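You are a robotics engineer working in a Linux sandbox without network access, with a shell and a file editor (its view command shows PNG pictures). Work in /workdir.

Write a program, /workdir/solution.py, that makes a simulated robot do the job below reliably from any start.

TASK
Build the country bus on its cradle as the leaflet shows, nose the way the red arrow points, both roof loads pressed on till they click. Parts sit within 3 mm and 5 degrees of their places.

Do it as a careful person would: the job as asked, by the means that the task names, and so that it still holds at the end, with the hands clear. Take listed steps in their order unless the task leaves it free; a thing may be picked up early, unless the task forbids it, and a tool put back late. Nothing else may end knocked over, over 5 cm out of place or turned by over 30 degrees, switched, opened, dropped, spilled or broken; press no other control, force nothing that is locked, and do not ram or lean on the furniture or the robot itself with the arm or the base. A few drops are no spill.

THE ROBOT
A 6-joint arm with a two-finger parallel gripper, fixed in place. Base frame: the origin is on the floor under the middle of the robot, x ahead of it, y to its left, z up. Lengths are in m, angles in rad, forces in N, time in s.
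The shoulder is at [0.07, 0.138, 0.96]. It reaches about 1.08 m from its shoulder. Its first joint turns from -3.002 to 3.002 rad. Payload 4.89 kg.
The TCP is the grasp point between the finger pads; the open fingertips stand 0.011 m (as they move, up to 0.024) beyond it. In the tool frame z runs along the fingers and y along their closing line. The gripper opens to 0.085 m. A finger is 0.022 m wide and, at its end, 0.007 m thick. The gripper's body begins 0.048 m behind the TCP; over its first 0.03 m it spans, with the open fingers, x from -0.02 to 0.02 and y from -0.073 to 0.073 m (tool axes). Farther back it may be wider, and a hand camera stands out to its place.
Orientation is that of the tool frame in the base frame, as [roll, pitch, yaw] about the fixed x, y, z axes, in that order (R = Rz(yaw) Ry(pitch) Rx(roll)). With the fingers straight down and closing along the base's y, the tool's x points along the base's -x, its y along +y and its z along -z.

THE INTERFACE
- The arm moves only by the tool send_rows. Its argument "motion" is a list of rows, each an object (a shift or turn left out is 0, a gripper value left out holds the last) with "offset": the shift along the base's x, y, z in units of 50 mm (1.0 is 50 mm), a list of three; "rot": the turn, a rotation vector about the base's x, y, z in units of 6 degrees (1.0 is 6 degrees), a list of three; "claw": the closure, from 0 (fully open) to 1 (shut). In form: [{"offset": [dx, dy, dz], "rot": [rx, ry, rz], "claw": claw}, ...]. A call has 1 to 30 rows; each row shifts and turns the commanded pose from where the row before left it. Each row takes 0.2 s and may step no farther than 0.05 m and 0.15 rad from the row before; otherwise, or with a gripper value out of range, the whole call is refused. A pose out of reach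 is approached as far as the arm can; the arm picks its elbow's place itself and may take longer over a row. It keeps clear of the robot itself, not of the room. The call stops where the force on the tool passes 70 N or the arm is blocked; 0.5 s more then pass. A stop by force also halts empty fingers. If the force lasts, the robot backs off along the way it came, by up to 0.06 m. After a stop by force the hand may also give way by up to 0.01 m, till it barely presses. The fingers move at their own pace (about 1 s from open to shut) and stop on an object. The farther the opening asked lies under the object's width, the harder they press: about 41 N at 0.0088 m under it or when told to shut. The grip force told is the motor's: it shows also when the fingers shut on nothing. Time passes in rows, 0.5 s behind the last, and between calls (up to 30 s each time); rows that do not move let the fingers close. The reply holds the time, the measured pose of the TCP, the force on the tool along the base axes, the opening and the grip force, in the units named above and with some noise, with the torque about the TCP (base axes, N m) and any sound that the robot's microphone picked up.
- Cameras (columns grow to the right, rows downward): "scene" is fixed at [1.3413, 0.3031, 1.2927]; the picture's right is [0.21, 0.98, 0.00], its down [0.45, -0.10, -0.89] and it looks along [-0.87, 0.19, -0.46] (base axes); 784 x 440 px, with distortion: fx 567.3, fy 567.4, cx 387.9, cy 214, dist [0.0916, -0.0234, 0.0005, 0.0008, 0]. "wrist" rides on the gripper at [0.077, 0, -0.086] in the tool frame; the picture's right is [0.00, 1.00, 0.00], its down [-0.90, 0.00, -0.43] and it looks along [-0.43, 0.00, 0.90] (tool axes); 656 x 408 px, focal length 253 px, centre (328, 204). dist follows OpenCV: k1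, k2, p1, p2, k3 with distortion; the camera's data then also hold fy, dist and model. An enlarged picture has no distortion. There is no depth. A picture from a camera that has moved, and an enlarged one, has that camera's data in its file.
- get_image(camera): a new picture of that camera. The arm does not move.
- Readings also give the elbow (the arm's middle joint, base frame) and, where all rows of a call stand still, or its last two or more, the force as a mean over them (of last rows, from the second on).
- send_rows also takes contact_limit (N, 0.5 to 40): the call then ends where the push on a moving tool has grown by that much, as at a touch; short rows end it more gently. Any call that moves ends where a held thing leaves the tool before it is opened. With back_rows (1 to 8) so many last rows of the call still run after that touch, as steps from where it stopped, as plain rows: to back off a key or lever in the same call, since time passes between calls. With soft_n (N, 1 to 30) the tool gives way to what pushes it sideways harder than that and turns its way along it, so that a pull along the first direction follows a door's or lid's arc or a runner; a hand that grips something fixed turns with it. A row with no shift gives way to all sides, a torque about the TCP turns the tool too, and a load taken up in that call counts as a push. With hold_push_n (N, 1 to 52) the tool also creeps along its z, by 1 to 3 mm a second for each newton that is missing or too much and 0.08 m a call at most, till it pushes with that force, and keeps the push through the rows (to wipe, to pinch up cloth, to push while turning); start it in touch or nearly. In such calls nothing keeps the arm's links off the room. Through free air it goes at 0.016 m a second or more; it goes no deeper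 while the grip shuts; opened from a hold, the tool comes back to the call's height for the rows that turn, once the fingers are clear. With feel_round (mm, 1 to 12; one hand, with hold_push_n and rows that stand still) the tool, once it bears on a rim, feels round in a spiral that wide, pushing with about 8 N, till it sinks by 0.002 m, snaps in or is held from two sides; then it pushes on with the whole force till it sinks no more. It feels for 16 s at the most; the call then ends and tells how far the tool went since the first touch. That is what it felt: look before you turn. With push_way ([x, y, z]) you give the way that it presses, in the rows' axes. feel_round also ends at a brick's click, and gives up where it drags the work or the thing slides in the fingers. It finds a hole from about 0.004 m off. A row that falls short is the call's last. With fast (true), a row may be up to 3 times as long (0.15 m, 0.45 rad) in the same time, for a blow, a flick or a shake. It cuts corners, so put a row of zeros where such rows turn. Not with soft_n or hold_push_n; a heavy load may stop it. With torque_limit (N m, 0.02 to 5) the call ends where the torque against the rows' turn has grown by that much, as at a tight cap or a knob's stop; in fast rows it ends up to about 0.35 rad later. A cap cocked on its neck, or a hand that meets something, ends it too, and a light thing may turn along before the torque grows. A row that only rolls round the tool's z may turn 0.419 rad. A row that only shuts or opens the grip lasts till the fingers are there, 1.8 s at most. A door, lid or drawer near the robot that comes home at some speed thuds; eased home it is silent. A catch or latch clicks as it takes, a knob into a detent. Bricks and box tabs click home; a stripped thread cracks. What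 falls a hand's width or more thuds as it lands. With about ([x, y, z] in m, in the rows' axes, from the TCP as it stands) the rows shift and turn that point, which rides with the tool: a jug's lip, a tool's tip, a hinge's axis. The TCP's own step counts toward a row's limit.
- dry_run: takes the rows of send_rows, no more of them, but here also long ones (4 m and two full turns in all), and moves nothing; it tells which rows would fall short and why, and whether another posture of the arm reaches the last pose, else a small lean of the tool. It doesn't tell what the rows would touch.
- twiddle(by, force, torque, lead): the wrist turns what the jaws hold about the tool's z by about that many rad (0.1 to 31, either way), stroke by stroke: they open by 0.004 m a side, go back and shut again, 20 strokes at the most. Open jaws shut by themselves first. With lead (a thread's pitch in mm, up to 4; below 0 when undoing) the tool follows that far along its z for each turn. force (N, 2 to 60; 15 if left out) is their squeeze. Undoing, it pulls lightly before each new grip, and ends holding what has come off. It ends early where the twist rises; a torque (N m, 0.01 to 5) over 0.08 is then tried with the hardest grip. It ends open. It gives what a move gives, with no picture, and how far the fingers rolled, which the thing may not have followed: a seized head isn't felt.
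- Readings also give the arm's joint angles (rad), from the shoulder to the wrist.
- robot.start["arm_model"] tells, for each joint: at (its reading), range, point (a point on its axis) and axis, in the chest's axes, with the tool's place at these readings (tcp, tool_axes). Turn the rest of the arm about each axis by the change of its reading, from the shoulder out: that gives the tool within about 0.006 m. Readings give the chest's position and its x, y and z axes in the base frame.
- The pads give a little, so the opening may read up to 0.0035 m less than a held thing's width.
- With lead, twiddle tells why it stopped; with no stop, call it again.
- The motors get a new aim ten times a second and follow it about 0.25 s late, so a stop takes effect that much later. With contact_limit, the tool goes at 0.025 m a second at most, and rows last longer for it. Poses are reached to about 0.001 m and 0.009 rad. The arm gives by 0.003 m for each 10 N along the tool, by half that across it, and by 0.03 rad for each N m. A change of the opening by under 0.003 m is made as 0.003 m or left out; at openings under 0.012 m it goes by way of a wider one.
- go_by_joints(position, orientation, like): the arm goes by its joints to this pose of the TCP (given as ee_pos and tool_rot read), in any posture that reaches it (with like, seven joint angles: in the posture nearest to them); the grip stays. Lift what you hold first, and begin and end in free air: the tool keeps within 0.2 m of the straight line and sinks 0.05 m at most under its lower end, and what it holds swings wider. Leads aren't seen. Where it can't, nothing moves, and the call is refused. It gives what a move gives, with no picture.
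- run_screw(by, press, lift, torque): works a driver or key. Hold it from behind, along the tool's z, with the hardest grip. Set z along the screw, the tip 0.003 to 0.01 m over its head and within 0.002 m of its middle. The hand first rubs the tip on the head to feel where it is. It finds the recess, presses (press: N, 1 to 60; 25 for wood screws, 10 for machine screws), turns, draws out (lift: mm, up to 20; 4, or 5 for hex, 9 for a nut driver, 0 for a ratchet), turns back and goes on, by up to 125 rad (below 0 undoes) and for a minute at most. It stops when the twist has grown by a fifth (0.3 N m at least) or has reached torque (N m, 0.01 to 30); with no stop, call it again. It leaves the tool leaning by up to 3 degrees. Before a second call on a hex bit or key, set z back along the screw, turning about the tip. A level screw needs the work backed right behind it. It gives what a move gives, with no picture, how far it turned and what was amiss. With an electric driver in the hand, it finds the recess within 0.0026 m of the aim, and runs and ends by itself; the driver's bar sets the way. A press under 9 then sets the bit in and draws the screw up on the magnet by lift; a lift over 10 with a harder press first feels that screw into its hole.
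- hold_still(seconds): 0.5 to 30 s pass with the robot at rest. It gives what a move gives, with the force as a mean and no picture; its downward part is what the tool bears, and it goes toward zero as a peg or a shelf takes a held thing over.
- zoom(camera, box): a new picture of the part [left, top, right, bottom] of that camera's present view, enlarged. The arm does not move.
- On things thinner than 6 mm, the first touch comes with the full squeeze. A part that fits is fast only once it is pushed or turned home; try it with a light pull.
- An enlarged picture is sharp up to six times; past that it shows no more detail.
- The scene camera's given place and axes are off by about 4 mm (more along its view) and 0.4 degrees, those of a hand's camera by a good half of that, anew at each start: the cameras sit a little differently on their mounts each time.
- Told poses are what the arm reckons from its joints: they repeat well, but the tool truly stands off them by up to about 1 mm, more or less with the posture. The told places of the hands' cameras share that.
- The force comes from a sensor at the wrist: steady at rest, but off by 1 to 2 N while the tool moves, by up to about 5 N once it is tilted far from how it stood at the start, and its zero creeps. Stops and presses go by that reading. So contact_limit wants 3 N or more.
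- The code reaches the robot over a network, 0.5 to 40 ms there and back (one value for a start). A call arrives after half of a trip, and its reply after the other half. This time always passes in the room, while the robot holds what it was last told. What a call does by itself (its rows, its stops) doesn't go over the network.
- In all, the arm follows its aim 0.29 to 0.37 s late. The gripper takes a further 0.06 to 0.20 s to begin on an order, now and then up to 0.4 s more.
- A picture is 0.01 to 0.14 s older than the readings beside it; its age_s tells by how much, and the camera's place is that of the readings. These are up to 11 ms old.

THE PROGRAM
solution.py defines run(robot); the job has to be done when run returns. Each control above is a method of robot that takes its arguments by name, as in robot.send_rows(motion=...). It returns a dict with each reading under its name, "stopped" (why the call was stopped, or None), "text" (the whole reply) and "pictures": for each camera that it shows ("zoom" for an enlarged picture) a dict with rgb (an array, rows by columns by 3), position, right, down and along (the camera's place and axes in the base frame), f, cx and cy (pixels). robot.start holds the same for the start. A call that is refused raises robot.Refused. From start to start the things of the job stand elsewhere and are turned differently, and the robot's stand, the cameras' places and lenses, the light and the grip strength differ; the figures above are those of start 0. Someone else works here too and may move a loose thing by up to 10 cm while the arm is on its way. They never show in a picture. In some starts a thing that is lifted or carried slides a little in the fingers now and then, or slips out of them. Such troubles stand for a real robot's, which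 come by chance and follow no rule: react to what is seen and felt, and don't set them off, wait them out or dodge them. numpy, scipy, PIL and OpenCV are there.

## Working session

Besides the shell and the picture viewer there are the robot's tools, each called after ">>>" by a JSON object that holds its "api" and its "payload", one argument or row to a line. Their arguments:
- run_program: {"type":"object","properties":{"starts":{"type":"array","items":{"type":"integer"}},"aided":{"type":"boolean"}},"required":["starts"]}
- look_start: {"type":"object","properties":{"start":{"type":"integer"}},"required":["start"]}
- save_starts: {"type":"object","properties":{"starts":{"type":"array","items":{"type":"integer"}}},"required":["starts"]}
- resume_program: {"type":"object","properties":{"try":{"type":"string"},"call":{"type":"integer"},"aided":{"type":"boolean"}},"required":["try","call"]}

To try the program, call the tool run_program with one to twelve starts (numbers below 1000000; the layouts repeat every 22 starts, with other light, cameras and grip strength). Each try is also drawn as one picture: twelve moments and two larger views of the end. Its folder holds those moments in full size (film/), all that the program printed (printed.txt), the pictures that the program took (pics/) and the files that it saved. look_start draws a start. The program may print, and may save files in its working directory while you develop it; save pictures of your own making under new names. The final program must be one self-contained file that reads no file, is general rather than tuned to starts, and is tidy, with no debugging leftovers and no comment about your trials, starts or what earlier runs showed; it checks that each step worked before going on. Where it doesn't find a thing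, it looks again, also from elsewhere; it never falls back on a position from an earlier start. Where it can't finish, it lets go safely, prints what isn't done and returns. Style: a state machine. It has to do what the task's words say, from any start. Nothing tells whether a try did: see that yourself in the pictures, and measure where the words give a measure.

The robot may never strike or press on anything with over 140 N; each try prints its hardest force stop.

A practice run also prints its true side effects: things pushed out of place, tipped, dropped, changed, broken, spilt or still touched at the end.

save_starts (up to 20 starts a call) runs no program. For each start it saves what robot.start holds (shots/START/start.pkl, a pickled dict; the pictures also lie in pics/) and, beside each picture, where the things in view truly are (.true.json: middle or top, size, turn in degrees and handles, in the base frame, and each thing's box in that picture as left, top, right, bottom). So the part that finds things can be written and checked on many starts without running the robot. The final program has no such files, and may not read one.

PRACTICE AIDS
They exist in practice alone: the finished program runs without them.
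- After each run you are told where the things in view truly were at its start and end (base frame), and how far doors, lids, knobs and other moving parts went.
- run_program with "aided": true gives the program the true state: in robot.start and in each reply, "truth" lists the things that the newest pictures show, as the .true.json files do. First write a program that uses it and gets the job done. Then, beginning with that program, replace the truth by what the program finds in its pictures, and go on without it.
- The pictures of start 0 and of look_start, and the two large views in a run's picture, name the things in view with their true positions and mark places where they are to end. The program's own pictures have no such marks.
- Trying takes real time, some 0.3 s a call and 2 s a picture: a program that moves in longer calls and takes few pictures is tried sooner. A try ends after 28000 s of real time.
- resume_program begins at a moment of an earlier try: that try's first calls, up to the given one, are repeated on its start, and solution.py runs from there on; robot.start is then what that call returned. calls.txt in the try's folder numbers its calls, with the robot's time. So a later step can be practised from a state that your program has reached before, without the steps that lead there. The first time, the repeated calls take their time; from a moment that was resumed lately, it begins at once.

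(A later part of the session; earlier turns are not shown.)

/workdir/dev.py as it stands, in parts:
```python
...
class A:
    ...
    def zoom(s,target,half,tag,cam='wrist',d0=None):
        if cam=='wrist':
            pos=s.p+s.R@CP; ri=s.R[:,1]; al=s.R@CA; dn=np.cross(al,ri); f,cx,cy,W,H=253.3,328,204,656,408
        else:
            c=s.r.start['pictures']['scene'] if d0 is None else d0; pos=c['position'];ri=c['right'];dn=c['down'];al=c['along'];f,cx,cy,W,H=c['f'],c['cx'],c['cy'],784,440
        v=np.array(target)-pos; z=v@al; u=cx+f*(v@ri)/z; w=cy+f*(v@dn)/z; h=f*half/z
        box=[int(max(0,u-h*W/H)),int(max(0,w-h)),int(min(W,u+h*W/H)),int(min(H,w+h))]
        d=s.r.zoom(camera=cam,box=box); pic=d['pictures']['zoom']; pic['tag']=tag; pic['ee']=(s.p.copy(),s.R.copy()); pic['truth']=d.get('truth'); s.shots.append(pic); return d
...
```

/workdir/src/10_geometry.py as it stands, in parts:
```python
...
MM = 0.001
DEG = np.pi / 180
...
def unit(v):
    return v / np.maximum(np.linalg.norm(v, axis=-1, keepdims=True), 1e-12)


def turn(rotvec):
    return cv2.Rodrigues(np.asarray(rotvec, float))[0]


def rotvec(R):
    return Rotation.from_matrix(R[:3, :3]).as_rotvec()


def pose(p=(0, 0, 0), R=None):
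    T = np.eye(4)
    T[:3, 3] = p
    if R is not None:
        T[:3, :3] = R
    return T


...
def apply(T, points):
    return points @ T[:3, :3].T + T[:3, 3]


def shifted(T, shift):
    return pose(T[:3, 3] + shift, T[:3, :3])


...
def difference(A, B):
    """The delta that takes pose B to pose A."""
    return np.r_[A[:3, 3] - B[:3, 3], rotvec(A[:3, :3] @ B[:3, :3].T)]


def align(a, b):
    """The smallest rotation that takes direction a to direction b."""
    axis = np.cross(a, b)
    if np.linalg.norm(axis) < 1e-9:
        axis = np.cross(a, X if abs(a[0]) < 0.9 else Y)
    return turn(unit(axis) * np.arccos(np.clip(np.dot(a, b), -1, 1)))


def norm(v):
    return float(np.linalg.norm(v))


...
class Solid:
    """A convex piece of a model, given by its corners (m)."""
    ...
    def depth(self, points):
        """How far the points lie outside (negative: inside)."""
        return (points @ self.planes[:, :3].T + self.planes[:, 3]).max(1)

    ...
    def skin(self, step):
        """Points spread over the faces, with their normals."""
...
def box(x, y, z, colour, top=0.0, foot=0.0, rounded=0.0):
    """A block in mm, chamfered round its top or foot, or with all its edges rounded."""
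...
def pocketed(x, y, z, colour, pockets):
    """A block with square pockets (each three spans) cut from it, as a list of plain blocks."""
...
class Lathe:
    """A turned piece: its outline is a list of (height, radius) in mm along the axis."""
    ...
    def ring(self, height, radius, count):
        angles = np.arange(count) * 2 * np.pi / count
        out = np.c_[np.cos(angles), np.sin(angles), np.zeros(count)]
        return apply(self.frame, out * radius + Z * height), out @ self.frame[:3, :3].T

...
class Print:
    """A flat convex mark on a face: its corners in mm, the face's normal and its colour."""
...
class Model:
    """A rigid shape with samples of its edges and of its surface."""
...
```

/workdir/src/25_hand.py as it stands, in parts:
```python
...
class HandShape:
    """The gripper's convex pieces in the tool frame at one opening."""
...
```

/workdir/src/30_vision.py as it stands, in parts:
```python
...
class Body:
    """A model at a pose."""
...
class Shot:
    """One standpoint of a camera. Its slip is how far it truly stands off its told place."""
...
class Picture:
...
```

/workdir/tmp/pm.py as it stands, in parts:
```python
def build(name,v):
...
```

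View /workdir/tmp/lay0.png

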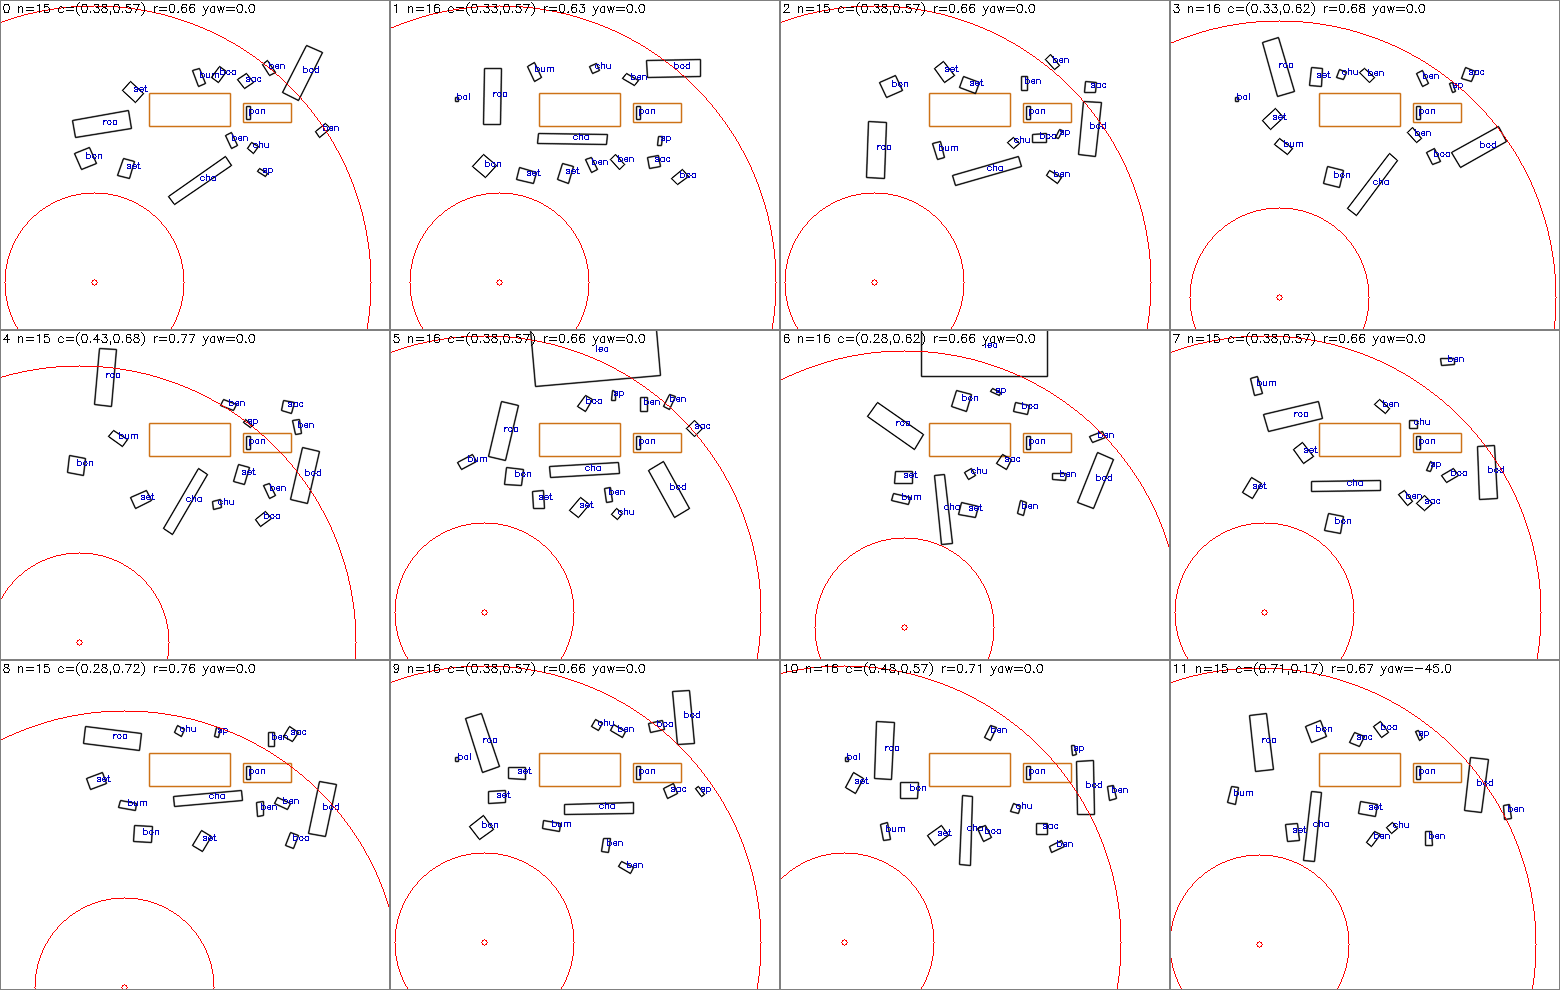

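View /workdir/tmp/lay1.png

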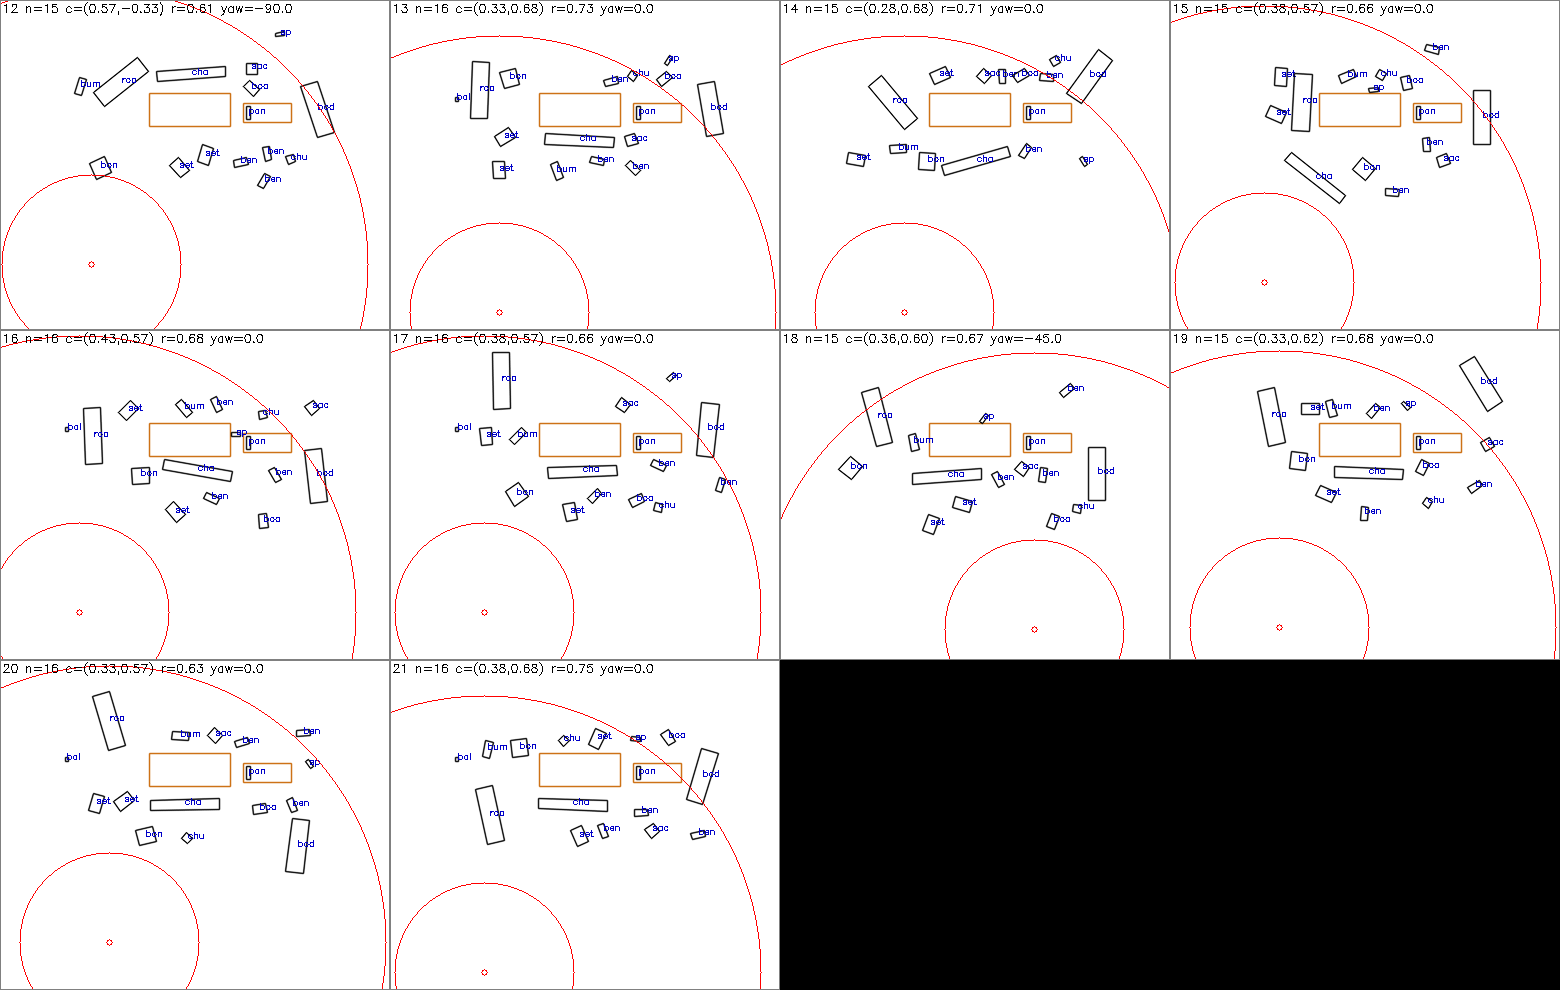

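```bash
cd /workdir && cat > src/20_models.py <<'E'


# ---------------------------------------------------------------- the kit

def pair(make):
    """The pieces that make(side) gives for both sides."""
    return [piece for side in (-1, 1) for piece in make(side)]


def patch(x, y, z, normal, colour):
    """A rectangular print; its span along the normal is a single place."""
    corners = [[x, b, c] for b, c in ((y[0], z[0]), (y[1], z[0]), (y[1], z[1]), (y[0], z[1]))] if normal[0] else \
              [[a, y, c] for a, c in ((x[0], z[0]), (x[1], z[0]), (x[1], z[1]), (x[0], z[1]))]
    return [Print(corners, normal, colour)]


def turns(axis, count, about=(0, 0, 0)):
    """The poses that split a full turn about the axis into equal steps."""
    about = np.array(about, float) * MM
    return [pose(about - R @ about, R) for R in (turn(axis * 2 * np.pi * k / count) for k in range(count))]


@dataclass
class Site:
    """Two faces that the fingers can take: their middle and distance (mm), their normal and a cost."""
    at: tuple
    axis: np.ndarray
    width: float
    cost: float = 0.0


class Kind:
    """A sort of thing: its shape, the colours that give it away, its symmetries and its grip sites."""

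    def __init__(self, name, pieces, keys, twins=(np.eye(4),), sites=(), step=2.0, count=1):
        self.name, self.keys, self.sites, self.count = name, keys.split(), sites, count
        self.model, self.twins = Model(pieces, step), np.array(twins)
        self.rests = self._rests() if sites else [np.eye(4)]

    def _rests(self):
        """The poses in which it can lie on a table at height zero."""
        hull, weight = Solid(self.model.corners, ""), self.model.skin.mean(0)
        rests = []
        for plane in sorted(hull.planes, key=lambda plane: -np.abs(plane[:3]).max()):
            down = plane[:3]
            foot = weight - (weight @ down + plane[3]) * down
            around = foot + 1.5 * MM * np.array([T[:3, :2] @ [1, 0] for T in turns(Z, 8)]) @ align(Z, down).T
            known = any((self.twins[:, :3, :3] @ down @ -rest[2, :3]).max() > np.cos(14 * DEG) for rest in rests)
            if hull.depth(around).max() < 0.01 * MM and not known and norm(foot - weight) < 45 * MM:
                rests.append(pose(-Z * plane[3], align(down, -Z)))
        return rests

    def twin_near(self, T, other):
        """Of the poses that look the same as T, the one that is turned least from the other."""
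        twins = T @ self.twins
        best = twins[np.argmax((twins[:, :3, :3] * other[:3, :3]).sum((1, 2)))]
        if len(twins) < ROUND:
            return best
        axis = best[:3, :3] @ unit(rotvec(self.twins[1]))
        return pose(best[:3, 3], turn(axis * (difference(other, best)[3:] @ axis)) @ best[:3, :3])


def round_twins(axis, flip=None):
    flips = [np.eye(4)] if flip is None else turns(flip, 2)
    return [F @ T for F in flips for T in turns(axis, ROUND)]


ROUND = 24

CRADLE = Kind(
    "cradle",
    box(270, 110, (0, 10), "wood", rounded=0.8) + box(210, 28, (9, 26), "wood", rounded=0.6)
    + box(60, 14, (24, 32), "wood", top=1.3)
    + [Print([(35, -46.2, 10), (80.6, -46.2, 10), (80.6, -39.8, 10), (35, -39.8, 10)], Z, "red"),
       Print([(80.6, -52, 10), (105.1, -43, 10), (80.6, -34, 10)], Z, "red")]
    + [Lathe([(9, 3.2), (10.5, 3.2)], "silver", at=(x, y, 0)) for x in (-126, 126) for y in (-46, 46)],
    "wood", step=4)

RACK = Kind(
    "rack",
    pocketed((-17, 142.6), 64, (0, 15.6), "wood",
             [((x - 7.1, x + 7.1), width, (6, 40)) for x, width in ((0, 50), (70.2, 50), (124, 36))]),
    "wood", step=4)

CHASSIS = Kind(
    "chassis",
    box(230, 35, (0, 6.8), "black") + box((-115, -71.7), 35, (6.8, 30.8), "black", top=1.3)
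    + box((-64.4, 81.5), 35, (6.8, 30.8), "black", top=1.3)
    + pocketed((88.9, 115), 35, (6.8, 30.8), "black", [((97, 120), 17.5, (11.5, 21))])
    + box((-56, -6), 16, (28, 36), "wood", top=1.3) + box((64.5, 79.5), 23, (28, 36), "wood", top=1.3),
    "black", step=3,
    sites=[Site((x, 0, 21), Y, 35, abs(x) / 40) for x in (-40, -20, 0, 20, 40)] + [Site((20, 0, 15.4), Z, 30.8)])

WHEEL_SET = Kind(
    "wheel set",
    [Lathe([(-19, 3), (19, 3)], "silver", Y)]
    + pair(lambda s: [Lathe([(19, 17.9), (21, 19.9), (27, 19.9), (29, 17.9)], "black", s * Y),
                      Lathe([(18.85, 10.1), (29.15, 10.1)], "hub", s * Y)]),
    "black", round_twins(Y, X), count=2,
    sites=[Site((0, 0, 0), Y, 58), Site((0, 24, 0), X, 39.8, 1.5)])

BUMPER = Kind(
    "bumper",
    box((0, 8.2), 56, (0, 14), "silver", rounded=1.0) + box((-17, 2), 14.2, (0, 7.8), "wood", rounded=0.6),
    "silver", step=1.5,
    sites=[Site((4.1, 0, 7), Y, 56), Site((4.1, 0, 7), Z, 14, 0.5), Site((4.1, 19.5, 7), X, 8.2, 1.0),
           Site((4.1, -19.5, 7), X, 8.2, 1.0)])

BONNET = Kind(
    "bonnet",
    box(54, 40, (0, 27.8), "red") + pair(lambda s: box((-24, 22), (20.5 * s, 29 * s), (0, 7.4), "yellow", rounded=1.9))
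    + patch(27, (-9.4, 9.4), (2.2, 23), X, "grille"),
    "red",
    sites=[Site((0, 0, 19), Y, 40), Site((0, 0, 16), X, 54, 0.3), Site((0, 0, 14), Z, 27.8, 0.5)])

BODY = Kind(
    "body",
    box(178, 58, (0, 9.4), "blue")
    + pair(lambda s: [piece for a, b in ((11.5, 30.5), (53.5, 72.6), (85.4, 89))
                      for piece in box((a * s, b * s), 52, (9.4, 19.2), "blue", top=1.3)])
    + pair(lambda s: box(175, (23.6 * s, 27 * s), (9.4, 19.2), "blue", top=1.3)
           + box(178, (25.1 * s, 29 * s), (9.4, 30), "blue", rounded=0.5)
           + [mark for z in (2, 25.2) for mark in patch((-86, 86), 29 * s, (z, z + 2), s * Y, "any")]
           + [Print([(34.4 * k + x, 29 * s, 14.5 + z) for x, z in ((-17, 0), (0, -8.9), (17, 0), (0, 8.9))], s * Y, "any")
              for k in range(-2, 3)]),
    "blue", turns(Z, 2), step=3,
    sites=[Site((x, 0, 19), Y, 58, x / 30) for x in (0, 15, 30, 45)]
    + [Site((21, 0, 15), X, 19, 1.5), Site((0, 0, 15), Z, 30, 2.0)])

BENCH = Kind(
    "bench",
    box(22, 46, (0, 18.4), "orange", rounded=0.6) + box((-11, -5.4), 46, (17, 42), "orange", rounded=0.6),
    "orange", count=3,
    sites=[Site((-8.2, 0, 31), X, 5.6, 0.2), Site((-8.2, 0, 32), Y, 46), Site((-2, 0, 12), Y, 46),
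           Site((0, 0, 10), X, 22, 0.3), Site((-8.2, 0, 21), Z, 42, 1.0)])

PANEL_SITES = [Site((0, 0, 54), Y, 46), Site((0, 0, 56), X, 12, 0.1), Site((0, 0, 42), Y, 46, 0.3),
               Site((0, 0, 30), Y, 46, 0.6), Site((0, 0, 34), Z, 68, 1.0)]

WINDSCREEN = Kind(
    "windscreen",
    box(12, 46, (0, 68), "yellow", top=1.3, foot=0.8)
    + pair(lambda s: pair(lambda t: patch(6 * s, (1.3 * t, 19.4 * t), (34.2, 57.2), s * X, "glass"))),
    "yellow", turns(Z, 2), sites=PANEL_SITES)

TAIL_BOARD = Kind(
    "tail board",
    box(12, 46, (0, 68), "green", top=1.3, foot=0.8) + patch(-6, (-21, 21), (48.3, 60.3), -X, "any")
    + [Lathe([(5, 3.5), (22, 3.5), (23, 2.5)], "wood", -X, (0, 0, 28.1))],
    "green", sites=PANEL_SITES)

SPARE_WHEEL = Kind(
    "spare wheel",
    [Lathe([(-6, 15.9), (6, 15.9)], "black", X), Lathe([(-6.2, 9.1), (6.2, 9.1)], "hub", X),
     Lathe([(-6.3, 4.1), (6.3, 4.1)], "any", X)],
    "black", round_twins(X, Z), step=1.5,
    sites=[Site((0, 0, 0), Y, 31.8), Site((0, 0, 0), X, 12.4, 0.5)])

ROOF = Kind(
    "roof",
    box(188, 58, (0, 11.5), "cream") + box((82.3, 88), 47, (10.5, 25.5), "red", rounded=0.8)
    + pair(lambda s: box((-90, 70), (24 * s, 28 * s), (10.5, 17.4), "red", rounded=0.6))
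    + [Lathe([(10.5, r), (20.4, r), (21.4, r - 0.9)], "wood", at=(x, 0, 0)) for x, r in ((-40, 4.9), (30, 2.9))],
    "red", step=3,
    sites=[Site((x, 0, 7), Y, 58, abs(x) / 30) for x in (-45, -30, -15, 0, 15, 30, 45)])

SACK = Kind(
    "sack",
    [Lathe([(0, 15.7), (3, 17.9), (10, 18.3), (18, 18), (24, 14.1), (27.5, 11.2), (29, 6.3), (33.5, 9)], "tan", rounded=True),
     Lathe([(8.5, 18.35), (12.5, 18.35)], "green")],
    "tan", round_twins(Z), step=1.5, sites=[Site((0, 0, 12), Y, 36)])

CHURN = Kind(
    "churn",
    [Lathe([(0, 13), (20, 13), (28.6, 6.9), (32, 6.9)], "silver", rounded=True), Lathe([(32, 10), (35, 10)], "silver")],
    "silver", round_twins(Z), step=1.5, sites=[Site((0, 0, 12), Y, 26)])

KIT = [CHASSIS, BODY, ROOF, BENCH, BONNET, WINDSCREEN, TAIL_BOARD, WHEEL_SET, SPARE_WHEEL, SACK, BUMPER, CHURN]
E
python3 - <<'E'
import re
s=open('/workdir/src/10_geometry.py').read()
s=s.replace("angles = np.arange(count) * 2 * np.pi / count","angles = (np.arange(count) + 0.5) * 2 * np.pi / count")
open('/workdir/src/10_geometry.py','w').write(s)
E
cat > build.sh <<'E'
#!/bin/bash
# usage: build.sh [extra.py]  -> solution.py from src/*.py (+ an extra dev file)
cd /workdir
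cat src/[0-9]*.py > solution.py
if [ -n "$1" ]; then printf '\n\n' >> solution.py; cat "$1" >> solution.py; fi
python3 -m py_compile solution.py && wc -l solution.py
E
chmod +x build.sh
cat > tmp/lib.py <<'E'
import glob,sys,os,pickle,json,time
os.chdir('/workdir'); sys.path.insert(0,'/workdir/tmp')
for _f in sorted(glob.glob('/workdir/src/[0-9]*.py')): exec(compile(open(_f).read(),_f,'exec'))
np.set_printoptions(precision=3,suppress=True,linewidth=200)
NAMES={'bus chassis':CHASSIS,'wheel set':WHEEL_SET,'bus bumper':BUMPER,'bus bonnet':BONNET,'bus body':BODY,'bus bench':BENCH,'windscreen panel':WINDSCREEN,'tail board':TAIL_BOARD,'spare wheel':SPARE_WHEEL,'bus roof':ROOF,'toy milk churn':CHURN,'toy coffee sack':SACK}
E
time python3 - <<'E'
exec(open('/workdir/tmp/lib.py').read())
for k in KIT:
    print(k.name,len(k.model.cloud),len(k.model.edge_rows),[(np.round(-r[2,:3],2).tolist(),round(r[2,3]*1000,1)) for r in k.rests])
E
grep -h -A6 "dry_run" runs/*/calls.txt | head -20; grep -rh "would fall" runs/*/printed.txt | head; tail -30 runs/005_start3/printed.txt | cut -c1-600
```

```text
chassis 2428 924 [([-0.0, -1.0, -0.0], np.float64(17.5)), ([-0.0, -0.0, -1.0], np.float64(0.0)), ([0.0, -0.0, 1.0], np.float64(36.0)), ([-0.0, 1.0, -0.0], np.float64(17.5))]
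body 3764 2500 [([-0.0, -1.0, -0.0], np.float64(29.0)), ([-0.0, -0.0, -1.0], np.float64(0.0)), ([0.0, -0.0, 1.0], np.float64(30.0))]
roof 2340 968 [([-0.0, -1.0, -0.0], np.float64(29.0)), ([-0.0, -0.0, -1.0], np.float64(0.0)), ([-0.0, 1.0, -0.0], np.float64(29.0)), ([-0.03, -0.0, 1.0], np.float64(22.8))]
bench 1130 520 [([-1.0, -0.0, -0.0], np.float64(11.0)), ([-0.0, -1.0, -0.0], np.float64(23.0)), ([-0.0, -0.0, -1.0], np.float64(-0.0)), ([-0.0, 1.0, -0.0], np.float64(23.0)), ([0.82, -0.0, 0.57], np.float64(19.2))]
bonnet 1719 730 [([-1.0, -0.0, -0.0], np.float64(27.0)), ([-0.0, -0.0, -1.0], np.float64(0.0)), ([0.0, -0.0, 1.0], np.float64(27.8)), ([1.0, -0.0, -0.0], np.float64(27.0)), ([-0.0, -0.93, 0.37], np.float64(29.0)), ([-0.0, 0.93, 0.37], np.float64(29.0))]
windscreen 1263 528 [([-1.0, -0.0, -0.0], np.float64(6.0)), ([-0.0, -1.0, -0.0], np.float64(23.0)), ([-0.0, -0.0, -1.0], np.float64(0.0)), ([0.0, -0.0, 1.0], np.float64(68.0))]
tail board 1312 434 [([-0.0, -1.0, -0.0], np.float64(23.0)), ([-0.0, -0.0, -1.0], np.float64(0.0)), ([0.0, -0.0, 1.0], np.float64(68.0)), ([-0.0, 1.0, -0.0], np.float64(23.0)), ([1.0, -0.0, -0.0], np.float64(6.0)), ([-0.9, -0.0, 0.43], np.float64(33.8)), ([-0.83, -0.0, -0.56], np.float64(4.5)), ([-0.77, -0.64, -0.0], np.float64(19.3)), ([-0.77, 0.64, -0.0], np.float64(19.3))]
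wheel set 1494 616 [([-1.0, -0.0, -0.0], np.float64(19.5)), ([-0.0, -1.0, -0.0], np.float64(29.2))]
spare wheel 708 242 [([-1.0, -0.0, -0.0], np.float64(6.3)), ([-0.0, -1.0, 0.0], np.float64(15.6))]
sack 1400 584 [([-0.0, -0.0, -1.0], np.float64(-0.0)), ([0.0, -0.0, 1.0], np.float64(33.5)), ([-0.0, 1.0, 0.06], np.float64(18.7)), ([-0.87, -0.0, 0.49], np.float64(24.2))]
bumper 980 527 [([-0.0, -0.0, -1.0], np.float64(0.0)), ([1.0, -0.0, -0.0], np.float64(8.2)), ([-0.34, -0.0, 0.94], np.float64(12.9)), ([-0.77, 0.64, -0.0], np.float64(17.2)), ([-0.77, -0.64, -0.0], np.float64(17.2))]
churn 837 246 [([-1.0, -0.0, -0.0], np.float64(12.8)), ([-0.0, -0.0, -1.0], np.float64(-0.0)), ([0.0, -0.0, 1.0], np.float64(35.0))]
11 9.6 s dry_run
{'stopped': None, 'text': 'would fall short: row 1 (row 1: joint 3 at its end (1 is at the shoulder); short by 0.665 m and 0.0 rad; no clear posture reaches the last pose from here)', 'would fall short': 'row 1 (row 1: joint 3 at its end (1 is at the shoulder); short by 0.665 m and 0.0 rad; no clear posture reaches the last pose from here)', 'truth': [{'name': 'bus chassis', 'centre': [0.371, 0.377, 0.759], 'size': [0.23, 0.035, 0.038], 'yaw': -127.0, 'tilt': 0, 'foot_top_z': [0.74, 0.778]}, {'name': 'wheel set', 'centre': [0.038, 0.595, 0.76], 'size': [0.039, 0.058, 0.039], 'yaw': 133.0, 'tilt': 0, 'foot_top_z': [0.74, 0.779]}, {'name': 'wheel set', 'centre': [0.182, 0.735, 0.76], 'size': [0.039, 0.058, 0.039], 'yaw': -6.0, 'tilt': 0, 'foot_top_z': [0.74, 0.779]}, {'name': 'bus bumper', 'centre': [0.074, 0.503, 0.747], 'size': [0.026, 0.056, 0.014], 'yaw': 51.0, 'tilt': 0, 'foot_top_z': [0.74, 0.754]}, {'name': 'bus bonnet', 'centre': [0.239, 0.401, 0.754], 'size': [0.054, 0.058, 0.028], 'yaw': 167.0, 'tilt': 0, 'foot_top_z': [0.74, 0.768]}, {'name':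 'bus body', 'centre': [0.726, 0.501, 0.755], 'size': [0.178, 0.058, 0.03], 'yaw': -151.0, 'tilt': 0, 'foot_top_z': [0.74, 0.77]}, {'name': 'bus bench', 'centre': [0.536, 0.73, 0.761], 'size': [0.022, 0.046, 0.042], 'yaw': -152.0, 'tilt': 0, 'foot_top_z': [0.74, 0.782]}, {'name': 'bus bench', 'centre': [0.511, 0.541, 0.761], 'size': [0.022, 0.046, 0.042], 'yaw': -139.0, 'tilt': 0, 'foot_top_z': [0.74, 0.782]}, {'name': 'bus bench', 'centre': [0.352, 0.741, 0.761], 'size': [0.022, 0.046, 0.042], 'yaw': -134.0, 'tilt': 0, 'foot_top_z': [0.74, 0.782]}, {'name': 'windscreen panel', 'centre': [0.523, 0.615, 0.78], 'size': [0.012, 0.046, 0.068], 'yaw': 0.0, 'tilt': 0, 'foot_top_z': [0.746, 0.814]}, {'name': 'tail board', 'centre': [0.574, 0.469, 0.774], 'size': [0.029, 0.046, 0.068], 'yaw': -155.0, 'tilt': 0, 'foot_top_z': [0.74, 0.808]}, {'name': 'spare wheel', 'centre': [0.636, 0.701, 0.755], 'size': [0.012, 0.031, 0.031], 'yaw': -162.0, 'tilt': 0, 'foot_top_z': [0.74, 0.771]}, {'name': 'bus roof', 'centre': [0.056, 0.768, 0.753], 'size': [0.188, 0.058, 0.026], 'yaw': -74.0, 'tilt': 0, 'foot_top_z': [0.74, 0.766]}, {'name': 'toy milk churn', 'centre': [0.266, 0.742, 0.753], 'size': [0.026, 0.026, 0.035], 'yaw': -21.0, 'tilt': 90, 'foot_top_z': [0.74, 0.766]}, {'name': 'toy coffee sack', 'centre': [0.69, 0.742, 0.757], 'size': [0.036, 0.036, 0.034], 'yaw': -111.0, 'tilt': 0, 'foot_top_z': [0.74, 0.774]}, {'name': 'leaflet', 'centre': [0.411, 0.915, 0.873], 'size': [0.42, 0.193, 0.265], 'yaw': -4.0, 'tilt': 0, 'foot_top_z': [0.74, 1.005]}], 'pictures': {}}
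ft_force: [-0.1, 0.1, 0.1]
wrist_torque: [-0.02, -0.02, 0.0]
grip_width: 0.0851
gripper_force: 0.1
joint angles: [0.878, 0.168, 0.0, 1.759, 1.925, 1.567, 0.876]
elbow: [0.1001, 0.0591, 1.3791]
joints allow a turn about the tool's z of: [2.094, -3.84]
chest position: [-0.0, -0.0, 0.96]
chest axes: [[1.0, -0.0001, 0.0], [0.0001, 1.0, 0.0], [0.0, 0.0, 1.0]] dict_keys(['stopped', 'text', 'time_s', 'ee_pos', 'tool_rot', 'ft_force', 'wrist_torque', 'grip_width', 'gripper_force', 'joint angles', 'elbow', "joints allow a turn about the tool's z of", 'chest position', 'chest axes', 'truth', 'pictures']) [] 0.9518423080444336
[0.2999, 0.5002, 1.0004] [-3.141, 0.0, 3.141] 2.4 0.5434219837188721
[0.3, 0.5006, 0.999] [-3.141, -0.002, 3.141] 3.2 0.5497658252716064
[0.2996, 0.4998, 1.0003] [-3.14, 0.007, -3.141] 4.1 0.5501706600189209
[0.4492, 0.5001, 1.0004] [-3.14, 0.007, -3.141] 6.2 1.3234155178070068
[0.4502, 0.4998, 1.0005] [-3.14, 0.007, -3.141] 8.0 1.3521039485931396
time_s: 9.5
ee_pos: [0.4503, 0.4998, 1.0005]
tool_rot: [-3.14, 0.007, -3.141]
ft_force: [0.0, 0.2, 0.5]
mean force: [0.0, 0.36, 0.42]
wrist_torque: [-0.04, 0.01, 0.0]
grip_width: 0.0851
gripper_force: 0.1
joint angles: [0.698, 0.349, 0.0, 1.527, 1.88, 1.578, 0.696]
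elbow: [0.1669, 0.0989, 1.3589]
chest position: [-0.0001, -0.0, 0.96]
chest axes: [[1.0, 0.0, 0.0], [0.0, 1.0, 0.0], [0.0, 0.0, 1.0]] 0.8492274284362793
taken dict_keys(['stopped', 'text', 'taken', 'truth', 'pictures']) 0.44559550285339355
3.28 times; it has an f, cx and cy of its own dict_keys(['stopped', 'text', '3.28 times; it has an f, cx and cy of its own', 'truth', 'pictures']) 0.35164523124694824
3.40 times; it has an f, cx and cy of its own (408, 656, 3) 0.30055665969848633
{'stopped': None, 'text': 'would fall short: row 1 (row 1: joint 3 at its end (1 is at the shoulder); short by 0.665 m and 0.0 rad; no clear posture reaches the last pose from here)', 'would fall short': 'row 1 (row 1: joint 3 at its end (1 is at the shoulder); short by 0.665 m and 0.0 rad; no clear posture reaches the last pose from here)', 'truth': [{'name': 'bus chassis', 'centre': [0.371, 0.377, 0.759], 'size': [0.23, 0.035, 0.038], 'yaw': -127.0, 'tilt': 0, 'foot_top_z': [0.74, 0.778]}, {'name': 'wheel set', 'centre': [0.038, 0.595, 0.76], 'size': [0.039, 0.058, 0.039], 'yaw': 133.0, 'til
real	0m1.319s
user	0m1.082s
sys	0m0.165s
```

```bash
cd /workdir && cat > src/40_arm.py <<'E'


# ---------------------------------------------------------------- the arm

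DOWN = np.diag([-1.0, 1.0, -1.0])
ROW_SHIFT, ROW_TURN, MOST_ROWS = 50 * MM, 6 * DEG, 30


class Trouble(Exception):
    """A step did not go as it should; the job may try it again."""


class Chain:
    """The arm's kinematics in its elbow-up posture, from the model in the first readings."""

    def __init__(self, start):
        model, chest = start["arm_model"], pose(start["chest position"], np.array(start["chest axes"]).T)
        real = [k for k, axis in enumerate(model["axis"]) if any(axis)]
        points = apply(chest, np.array(model["point"])[real])
        axes = np.array(model["axis"])[real] @ chest[:3, :3].T
        tool = pose(apply(chest, np.array(model["tcp"])), chest[:3, :3] @ np.array(model["tool_axes"]).T)
        wrist = points[4] + axes[4] * ((points[5] - points[4]) @ axes[4])
        self.base, self.ranges = points[0], np.array(model["range"])[real]
        self.side, self.elbow_side = (wrist - self.base) @ axes[1], (points[2] - self.base) @ axes[1]
        self.upper, self.fore = (norm(np.cross(points[k + 1] - points[k], axes[1])) for k in (1, 2))
        self.wrist, self.flange = norm(wrist - points[4]), (tool[:3, 3] - wrist) @ tool[:3, 2]

    def solve(self, T):
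        """For tool poses: the joint angles, their least distance from trouble, and the links' ends."""
        x, z = T[..., :3, 0], T[..., :3, 2]
        wrist = T[..., :3, 3] - self.flange * z
        away = np.maximum(np.linalg.norm((wrist - self.base)[..., :2], axis=-1), self.side)
        swing = np.arctan2(wrist[..., 1] - self.base[1], wrist[..., 0] - self.base[0]) - np.arcsin(self.side / away)
        out = np.stack([np.cos(swing), np.sin(swing), 0 * swing], -1)
        side = np.cross(Z, out)
        link = unit(np.cross(z, side))
        knuckle = wrist - self.wrist * link
        ahead, above = ((knuckle - self.base) * out).sum(-1), (knuckle - self.base)[..., 2]
        cosine = (ahead ** 2 + above ** 2 - self.upper ** 2 - self.fore ** 2) / (2 * self.upper * self.fore)
        bend = np.arccos(np.clip(cosine, -1, 1))
        lean = np.arctan2(ahead, above) - np.arctan2(self.fore * np.sin(bend), self.upper + self.fore * np.cos(bend))
        joints = np.stack([swing, lean, bend, lean + bend + np.arctan2(link[..., 2], (link * out).sum(-1)),
                           np.arccos(np.clip((z * side).sum(-1), -1, 1)),
                           np.arctan2((np.cross(x, link) * z).sum(-1), -(link * x).sum(-1))], -1)
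        slack = np.minimum(joints - self.ranges[:, 0], self.ranges[:, 1] - joints).min(-1)
        slack = np.minimum.reduce([slack, bend - 0.15, np.sin(joints[..., 4]) - 0.35, 4 * (away - 2 * self.side)])
        elbow = self.base + self.upper * (np.sin(lean)[..., None] * out + np.cos(lean)[..., None] * Z)
        links = np.stack([elbow + self.elbow_side * side, knuckle + (self.elbow_side - self.side) * side,
                          knuckle, wrist, wrist + 0.07 * z], -2)
        return joints, slack, links

    def reaches(self, T):
        return self.solve(T)[1] > 0.04

    def arc(self, A, B):
        """Poses from A to B round the robot's base, turning the way that the last joint allows."""
        def polar(T):
            at, tilt = T[:3, 3] - self.base, align(-Z, T[:3, 2])
            R = tilt.T @ T[:3, :3] @ DOWN
            return np.r_[np.hypot(*at[:2]), np.arctan2(at[1], at[0]), at[2], np.arctan2(R[1, 0], R[0, 0]), rotvec(tilt)]

        def cartesian(v):
            at = self.base + [v[0] * np.cos(v[1]), v[0] * np.sin(v[1]), v[2]]
            return pose(at, turn(v[4:]) @ turn(Z * v[3]) @ DOWN)

        start, change = polar(A), polar(B) - polar(A)
        turned = np.diff(self.solve(np.array([A, B]))[0], axis=0)[0]
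        change[3] += 2 * np.pi * np.round((turned[0] - turned[5] - change[3]) / (2 * np.pi))
        count = int(max(norm(change[:3]) / 0.03, norm(change[3:]) / 0.12)) + 1
        return [cartesian(start + change * (k + 1) / count) for k in range(count)]


def rows_through(start, path, pace, most_turn=0.13):
    """Rows that lead from the start through the path's poses, each at most pace long."""
    rows = []
    for here, there in zip([start] + list(path), path):
        delta = difference(there, here)
        count = int(max(norm(delta[:3]) / pace, norm(delta[3:]) / most_turn) - 1e-6) + 1
        row = {"offset": (delta[:3] / count / ROW_SHIFT).tolist()}
        if norm(delta[3:]) > 1e-5:
            row["rot"] = (delta[3:] / count / ROW_TURN).tolist()
        rows += [row] * count
    return rows


class Arm:
    """The robot's controls, with the readings of the latest reply."""

    def __init__(self, robot):
        self.robot, self.chain = robot, Chain(robot.start)
        self.mount = np.eye(4)
        self.read(robot.start)

    def read(self, reply):
        self.T = pose(reply["ee_pos"], Rotation.from_euler("xyz", reply["tool_rot"]).as_matrix())
        self.opening = reply["grip_width"]
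        self.force = np.array(reply.get("mean force", reply["ft_force"]))
        self.text, self.stopped = reply["text"], reply["stopped"]

    def send(self, rows, **options):
        """Runs the rows; tells whether they all ran."""
        for first in range(0, len(rows), MOST_ROWS):
            self.read(self.robot.send_rows(motion=rows[first:first + MOST_ROWS], **options))
            if self.stopped:
                return False
        return True

    def follow(self, path, pace=0.045, opening=None, **options):
        """Moves through the poses and comes to rest; tells whether nothing stopped it."""
        rows = rows_through(self.T, path, pace) + [{}, {}]
        if opening is not None:
            rows[0] = dict(rows[0], claw=self.claw(opening))
        return self.send(rows, **options)

    def go(self, path, **options):
        """Like follow, for a path that has to be free and in reach."""
        if not self.follow(path, **options):
            raise Trouble(f"the arm stopped: {self.stopped}")
        if norm(difference(path[-1], self.T) * [1, 1, 1, 0.1, 0.1, 0.1]) > 5 * MM:
            raise Trouble("the arm fell short")

    def falls_short(self, path):
        """Whether the robot itself says that it can't follow the path."""
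        reply = self.robot.dry_run(motion=rows_through(self.T, path, np.inf, np.inf))
        return "row" in str(reply.get("would fall short"))

    @staticmethod
    def claw(opening):
        return float(np.clip(1 - opening / FULL_OPENING, 0, 1))

    def set_opening(self, opening):
        self.send([{"claw": self.claw(opening)}, {}])

    def shot(self):
        return Shot(self.mount, [Body(HandShape.at(self.opening), self.T)])

    def picture(self, shot, camera="wrist"):
        return Picture(self.robot.get_image(camera=camera)["pictures"][camera], shot)
E
cat > tmp/c1.py <<'E'
def run(robot):
    import pickle,time
    arm=Arm(robot); ch=arm.chain
    print(ch.__dict__, ch.solve(arm.T), robot.start['joint angles'])
    T=robot.start['truth']; ws=[t for t in T if t['name']=='windscreen panel'][0]
    R=turn(Z*ws['yaw']*DEG); c=np.array(ws['centre'])+R@[-.195,.01,0]; c[2]=0.74
    out=[dict(tag='start',pics=robot.start['pictures'],truth=T)]
    r=robot.dry_run(motion=[{'offset':[0,1,0]}]); print({k:v for k,v in r.items() if k!='truth'})
    arm.go([shifted(arm.T,Z*(1.08-arm.T[2,3]))])
    for k,(x,y) in enumerate([(.36,-.16),(.03,-.16),(-.3,-.16),(-.3,.14),(.03,.14),(.36,.14)]):
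        target=c+R@[x,y,0]; best=None
        for yaw in np.arange(0,360,15)*DEG:
            for lean in np.arange(-10,41,5)*DEG:
                Rt=R@turn(Z*(np.pi/2+yaw))@turn(-Y*lean)@DOWN
                ray=Rt@turn(-Y*10*DEG)@Z
                eye=target-ray*(0.416/-ray[2]); Tt=pose(eye-Rt@LENS[:3,3],Rt)
                b=Rt[:,1]*0.035+unit(Rt[:,0]*[1,1,0])*0.02
                cost=abs(lean+5*DEG)*3+abs((yaw+np.pi)%(2*np.pi)-np.pi)
                if ch.reaches(np.array([shifted(Tt,b/2),shifted(Tt,-b/2)])).all() and (best is None or cost<best[0]): best=(cost,Tt,b,yaw,lean)
        _,Tt,b,yaw,lean=best; print(k,yaw/DEG,lean/DEG,Tt[:3,3])
        for j in (0,1):
            t0=time.time()
            arm.go(ch.arc(arm.T,shifted(Tt,-b/2)) if j==0 else [shifted(arm.T,b)])
            print('  q',np.round(ch.solve(arm.T)[0],3),arm.text.split('joint angles')[1].split('\n')[0],round(time.time()-t0,1))
            r=robot.get_image(camera='wrist'); d=dict(tag=(k,j),wide=r['pictures']['wrist'],truth=r.get('truth'),T=arm.T,opening=arm.opening,tiles=[])
            if j==1:
                for v in (0,1):
                    for u in (0,1,2):
                        box=[u*656/3,v*136,(u+1)*656/3,(v+1)*136]
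                        d['tiles'].append((box,robot.zoom(camera='wrist',box=box)['pictures']['zoom']))
            out.append(d)
    pickle.dump(out,open('x.pkl','wb'))
E
./build.sh tmp/c1.py
```

```text
909 solution.py
```

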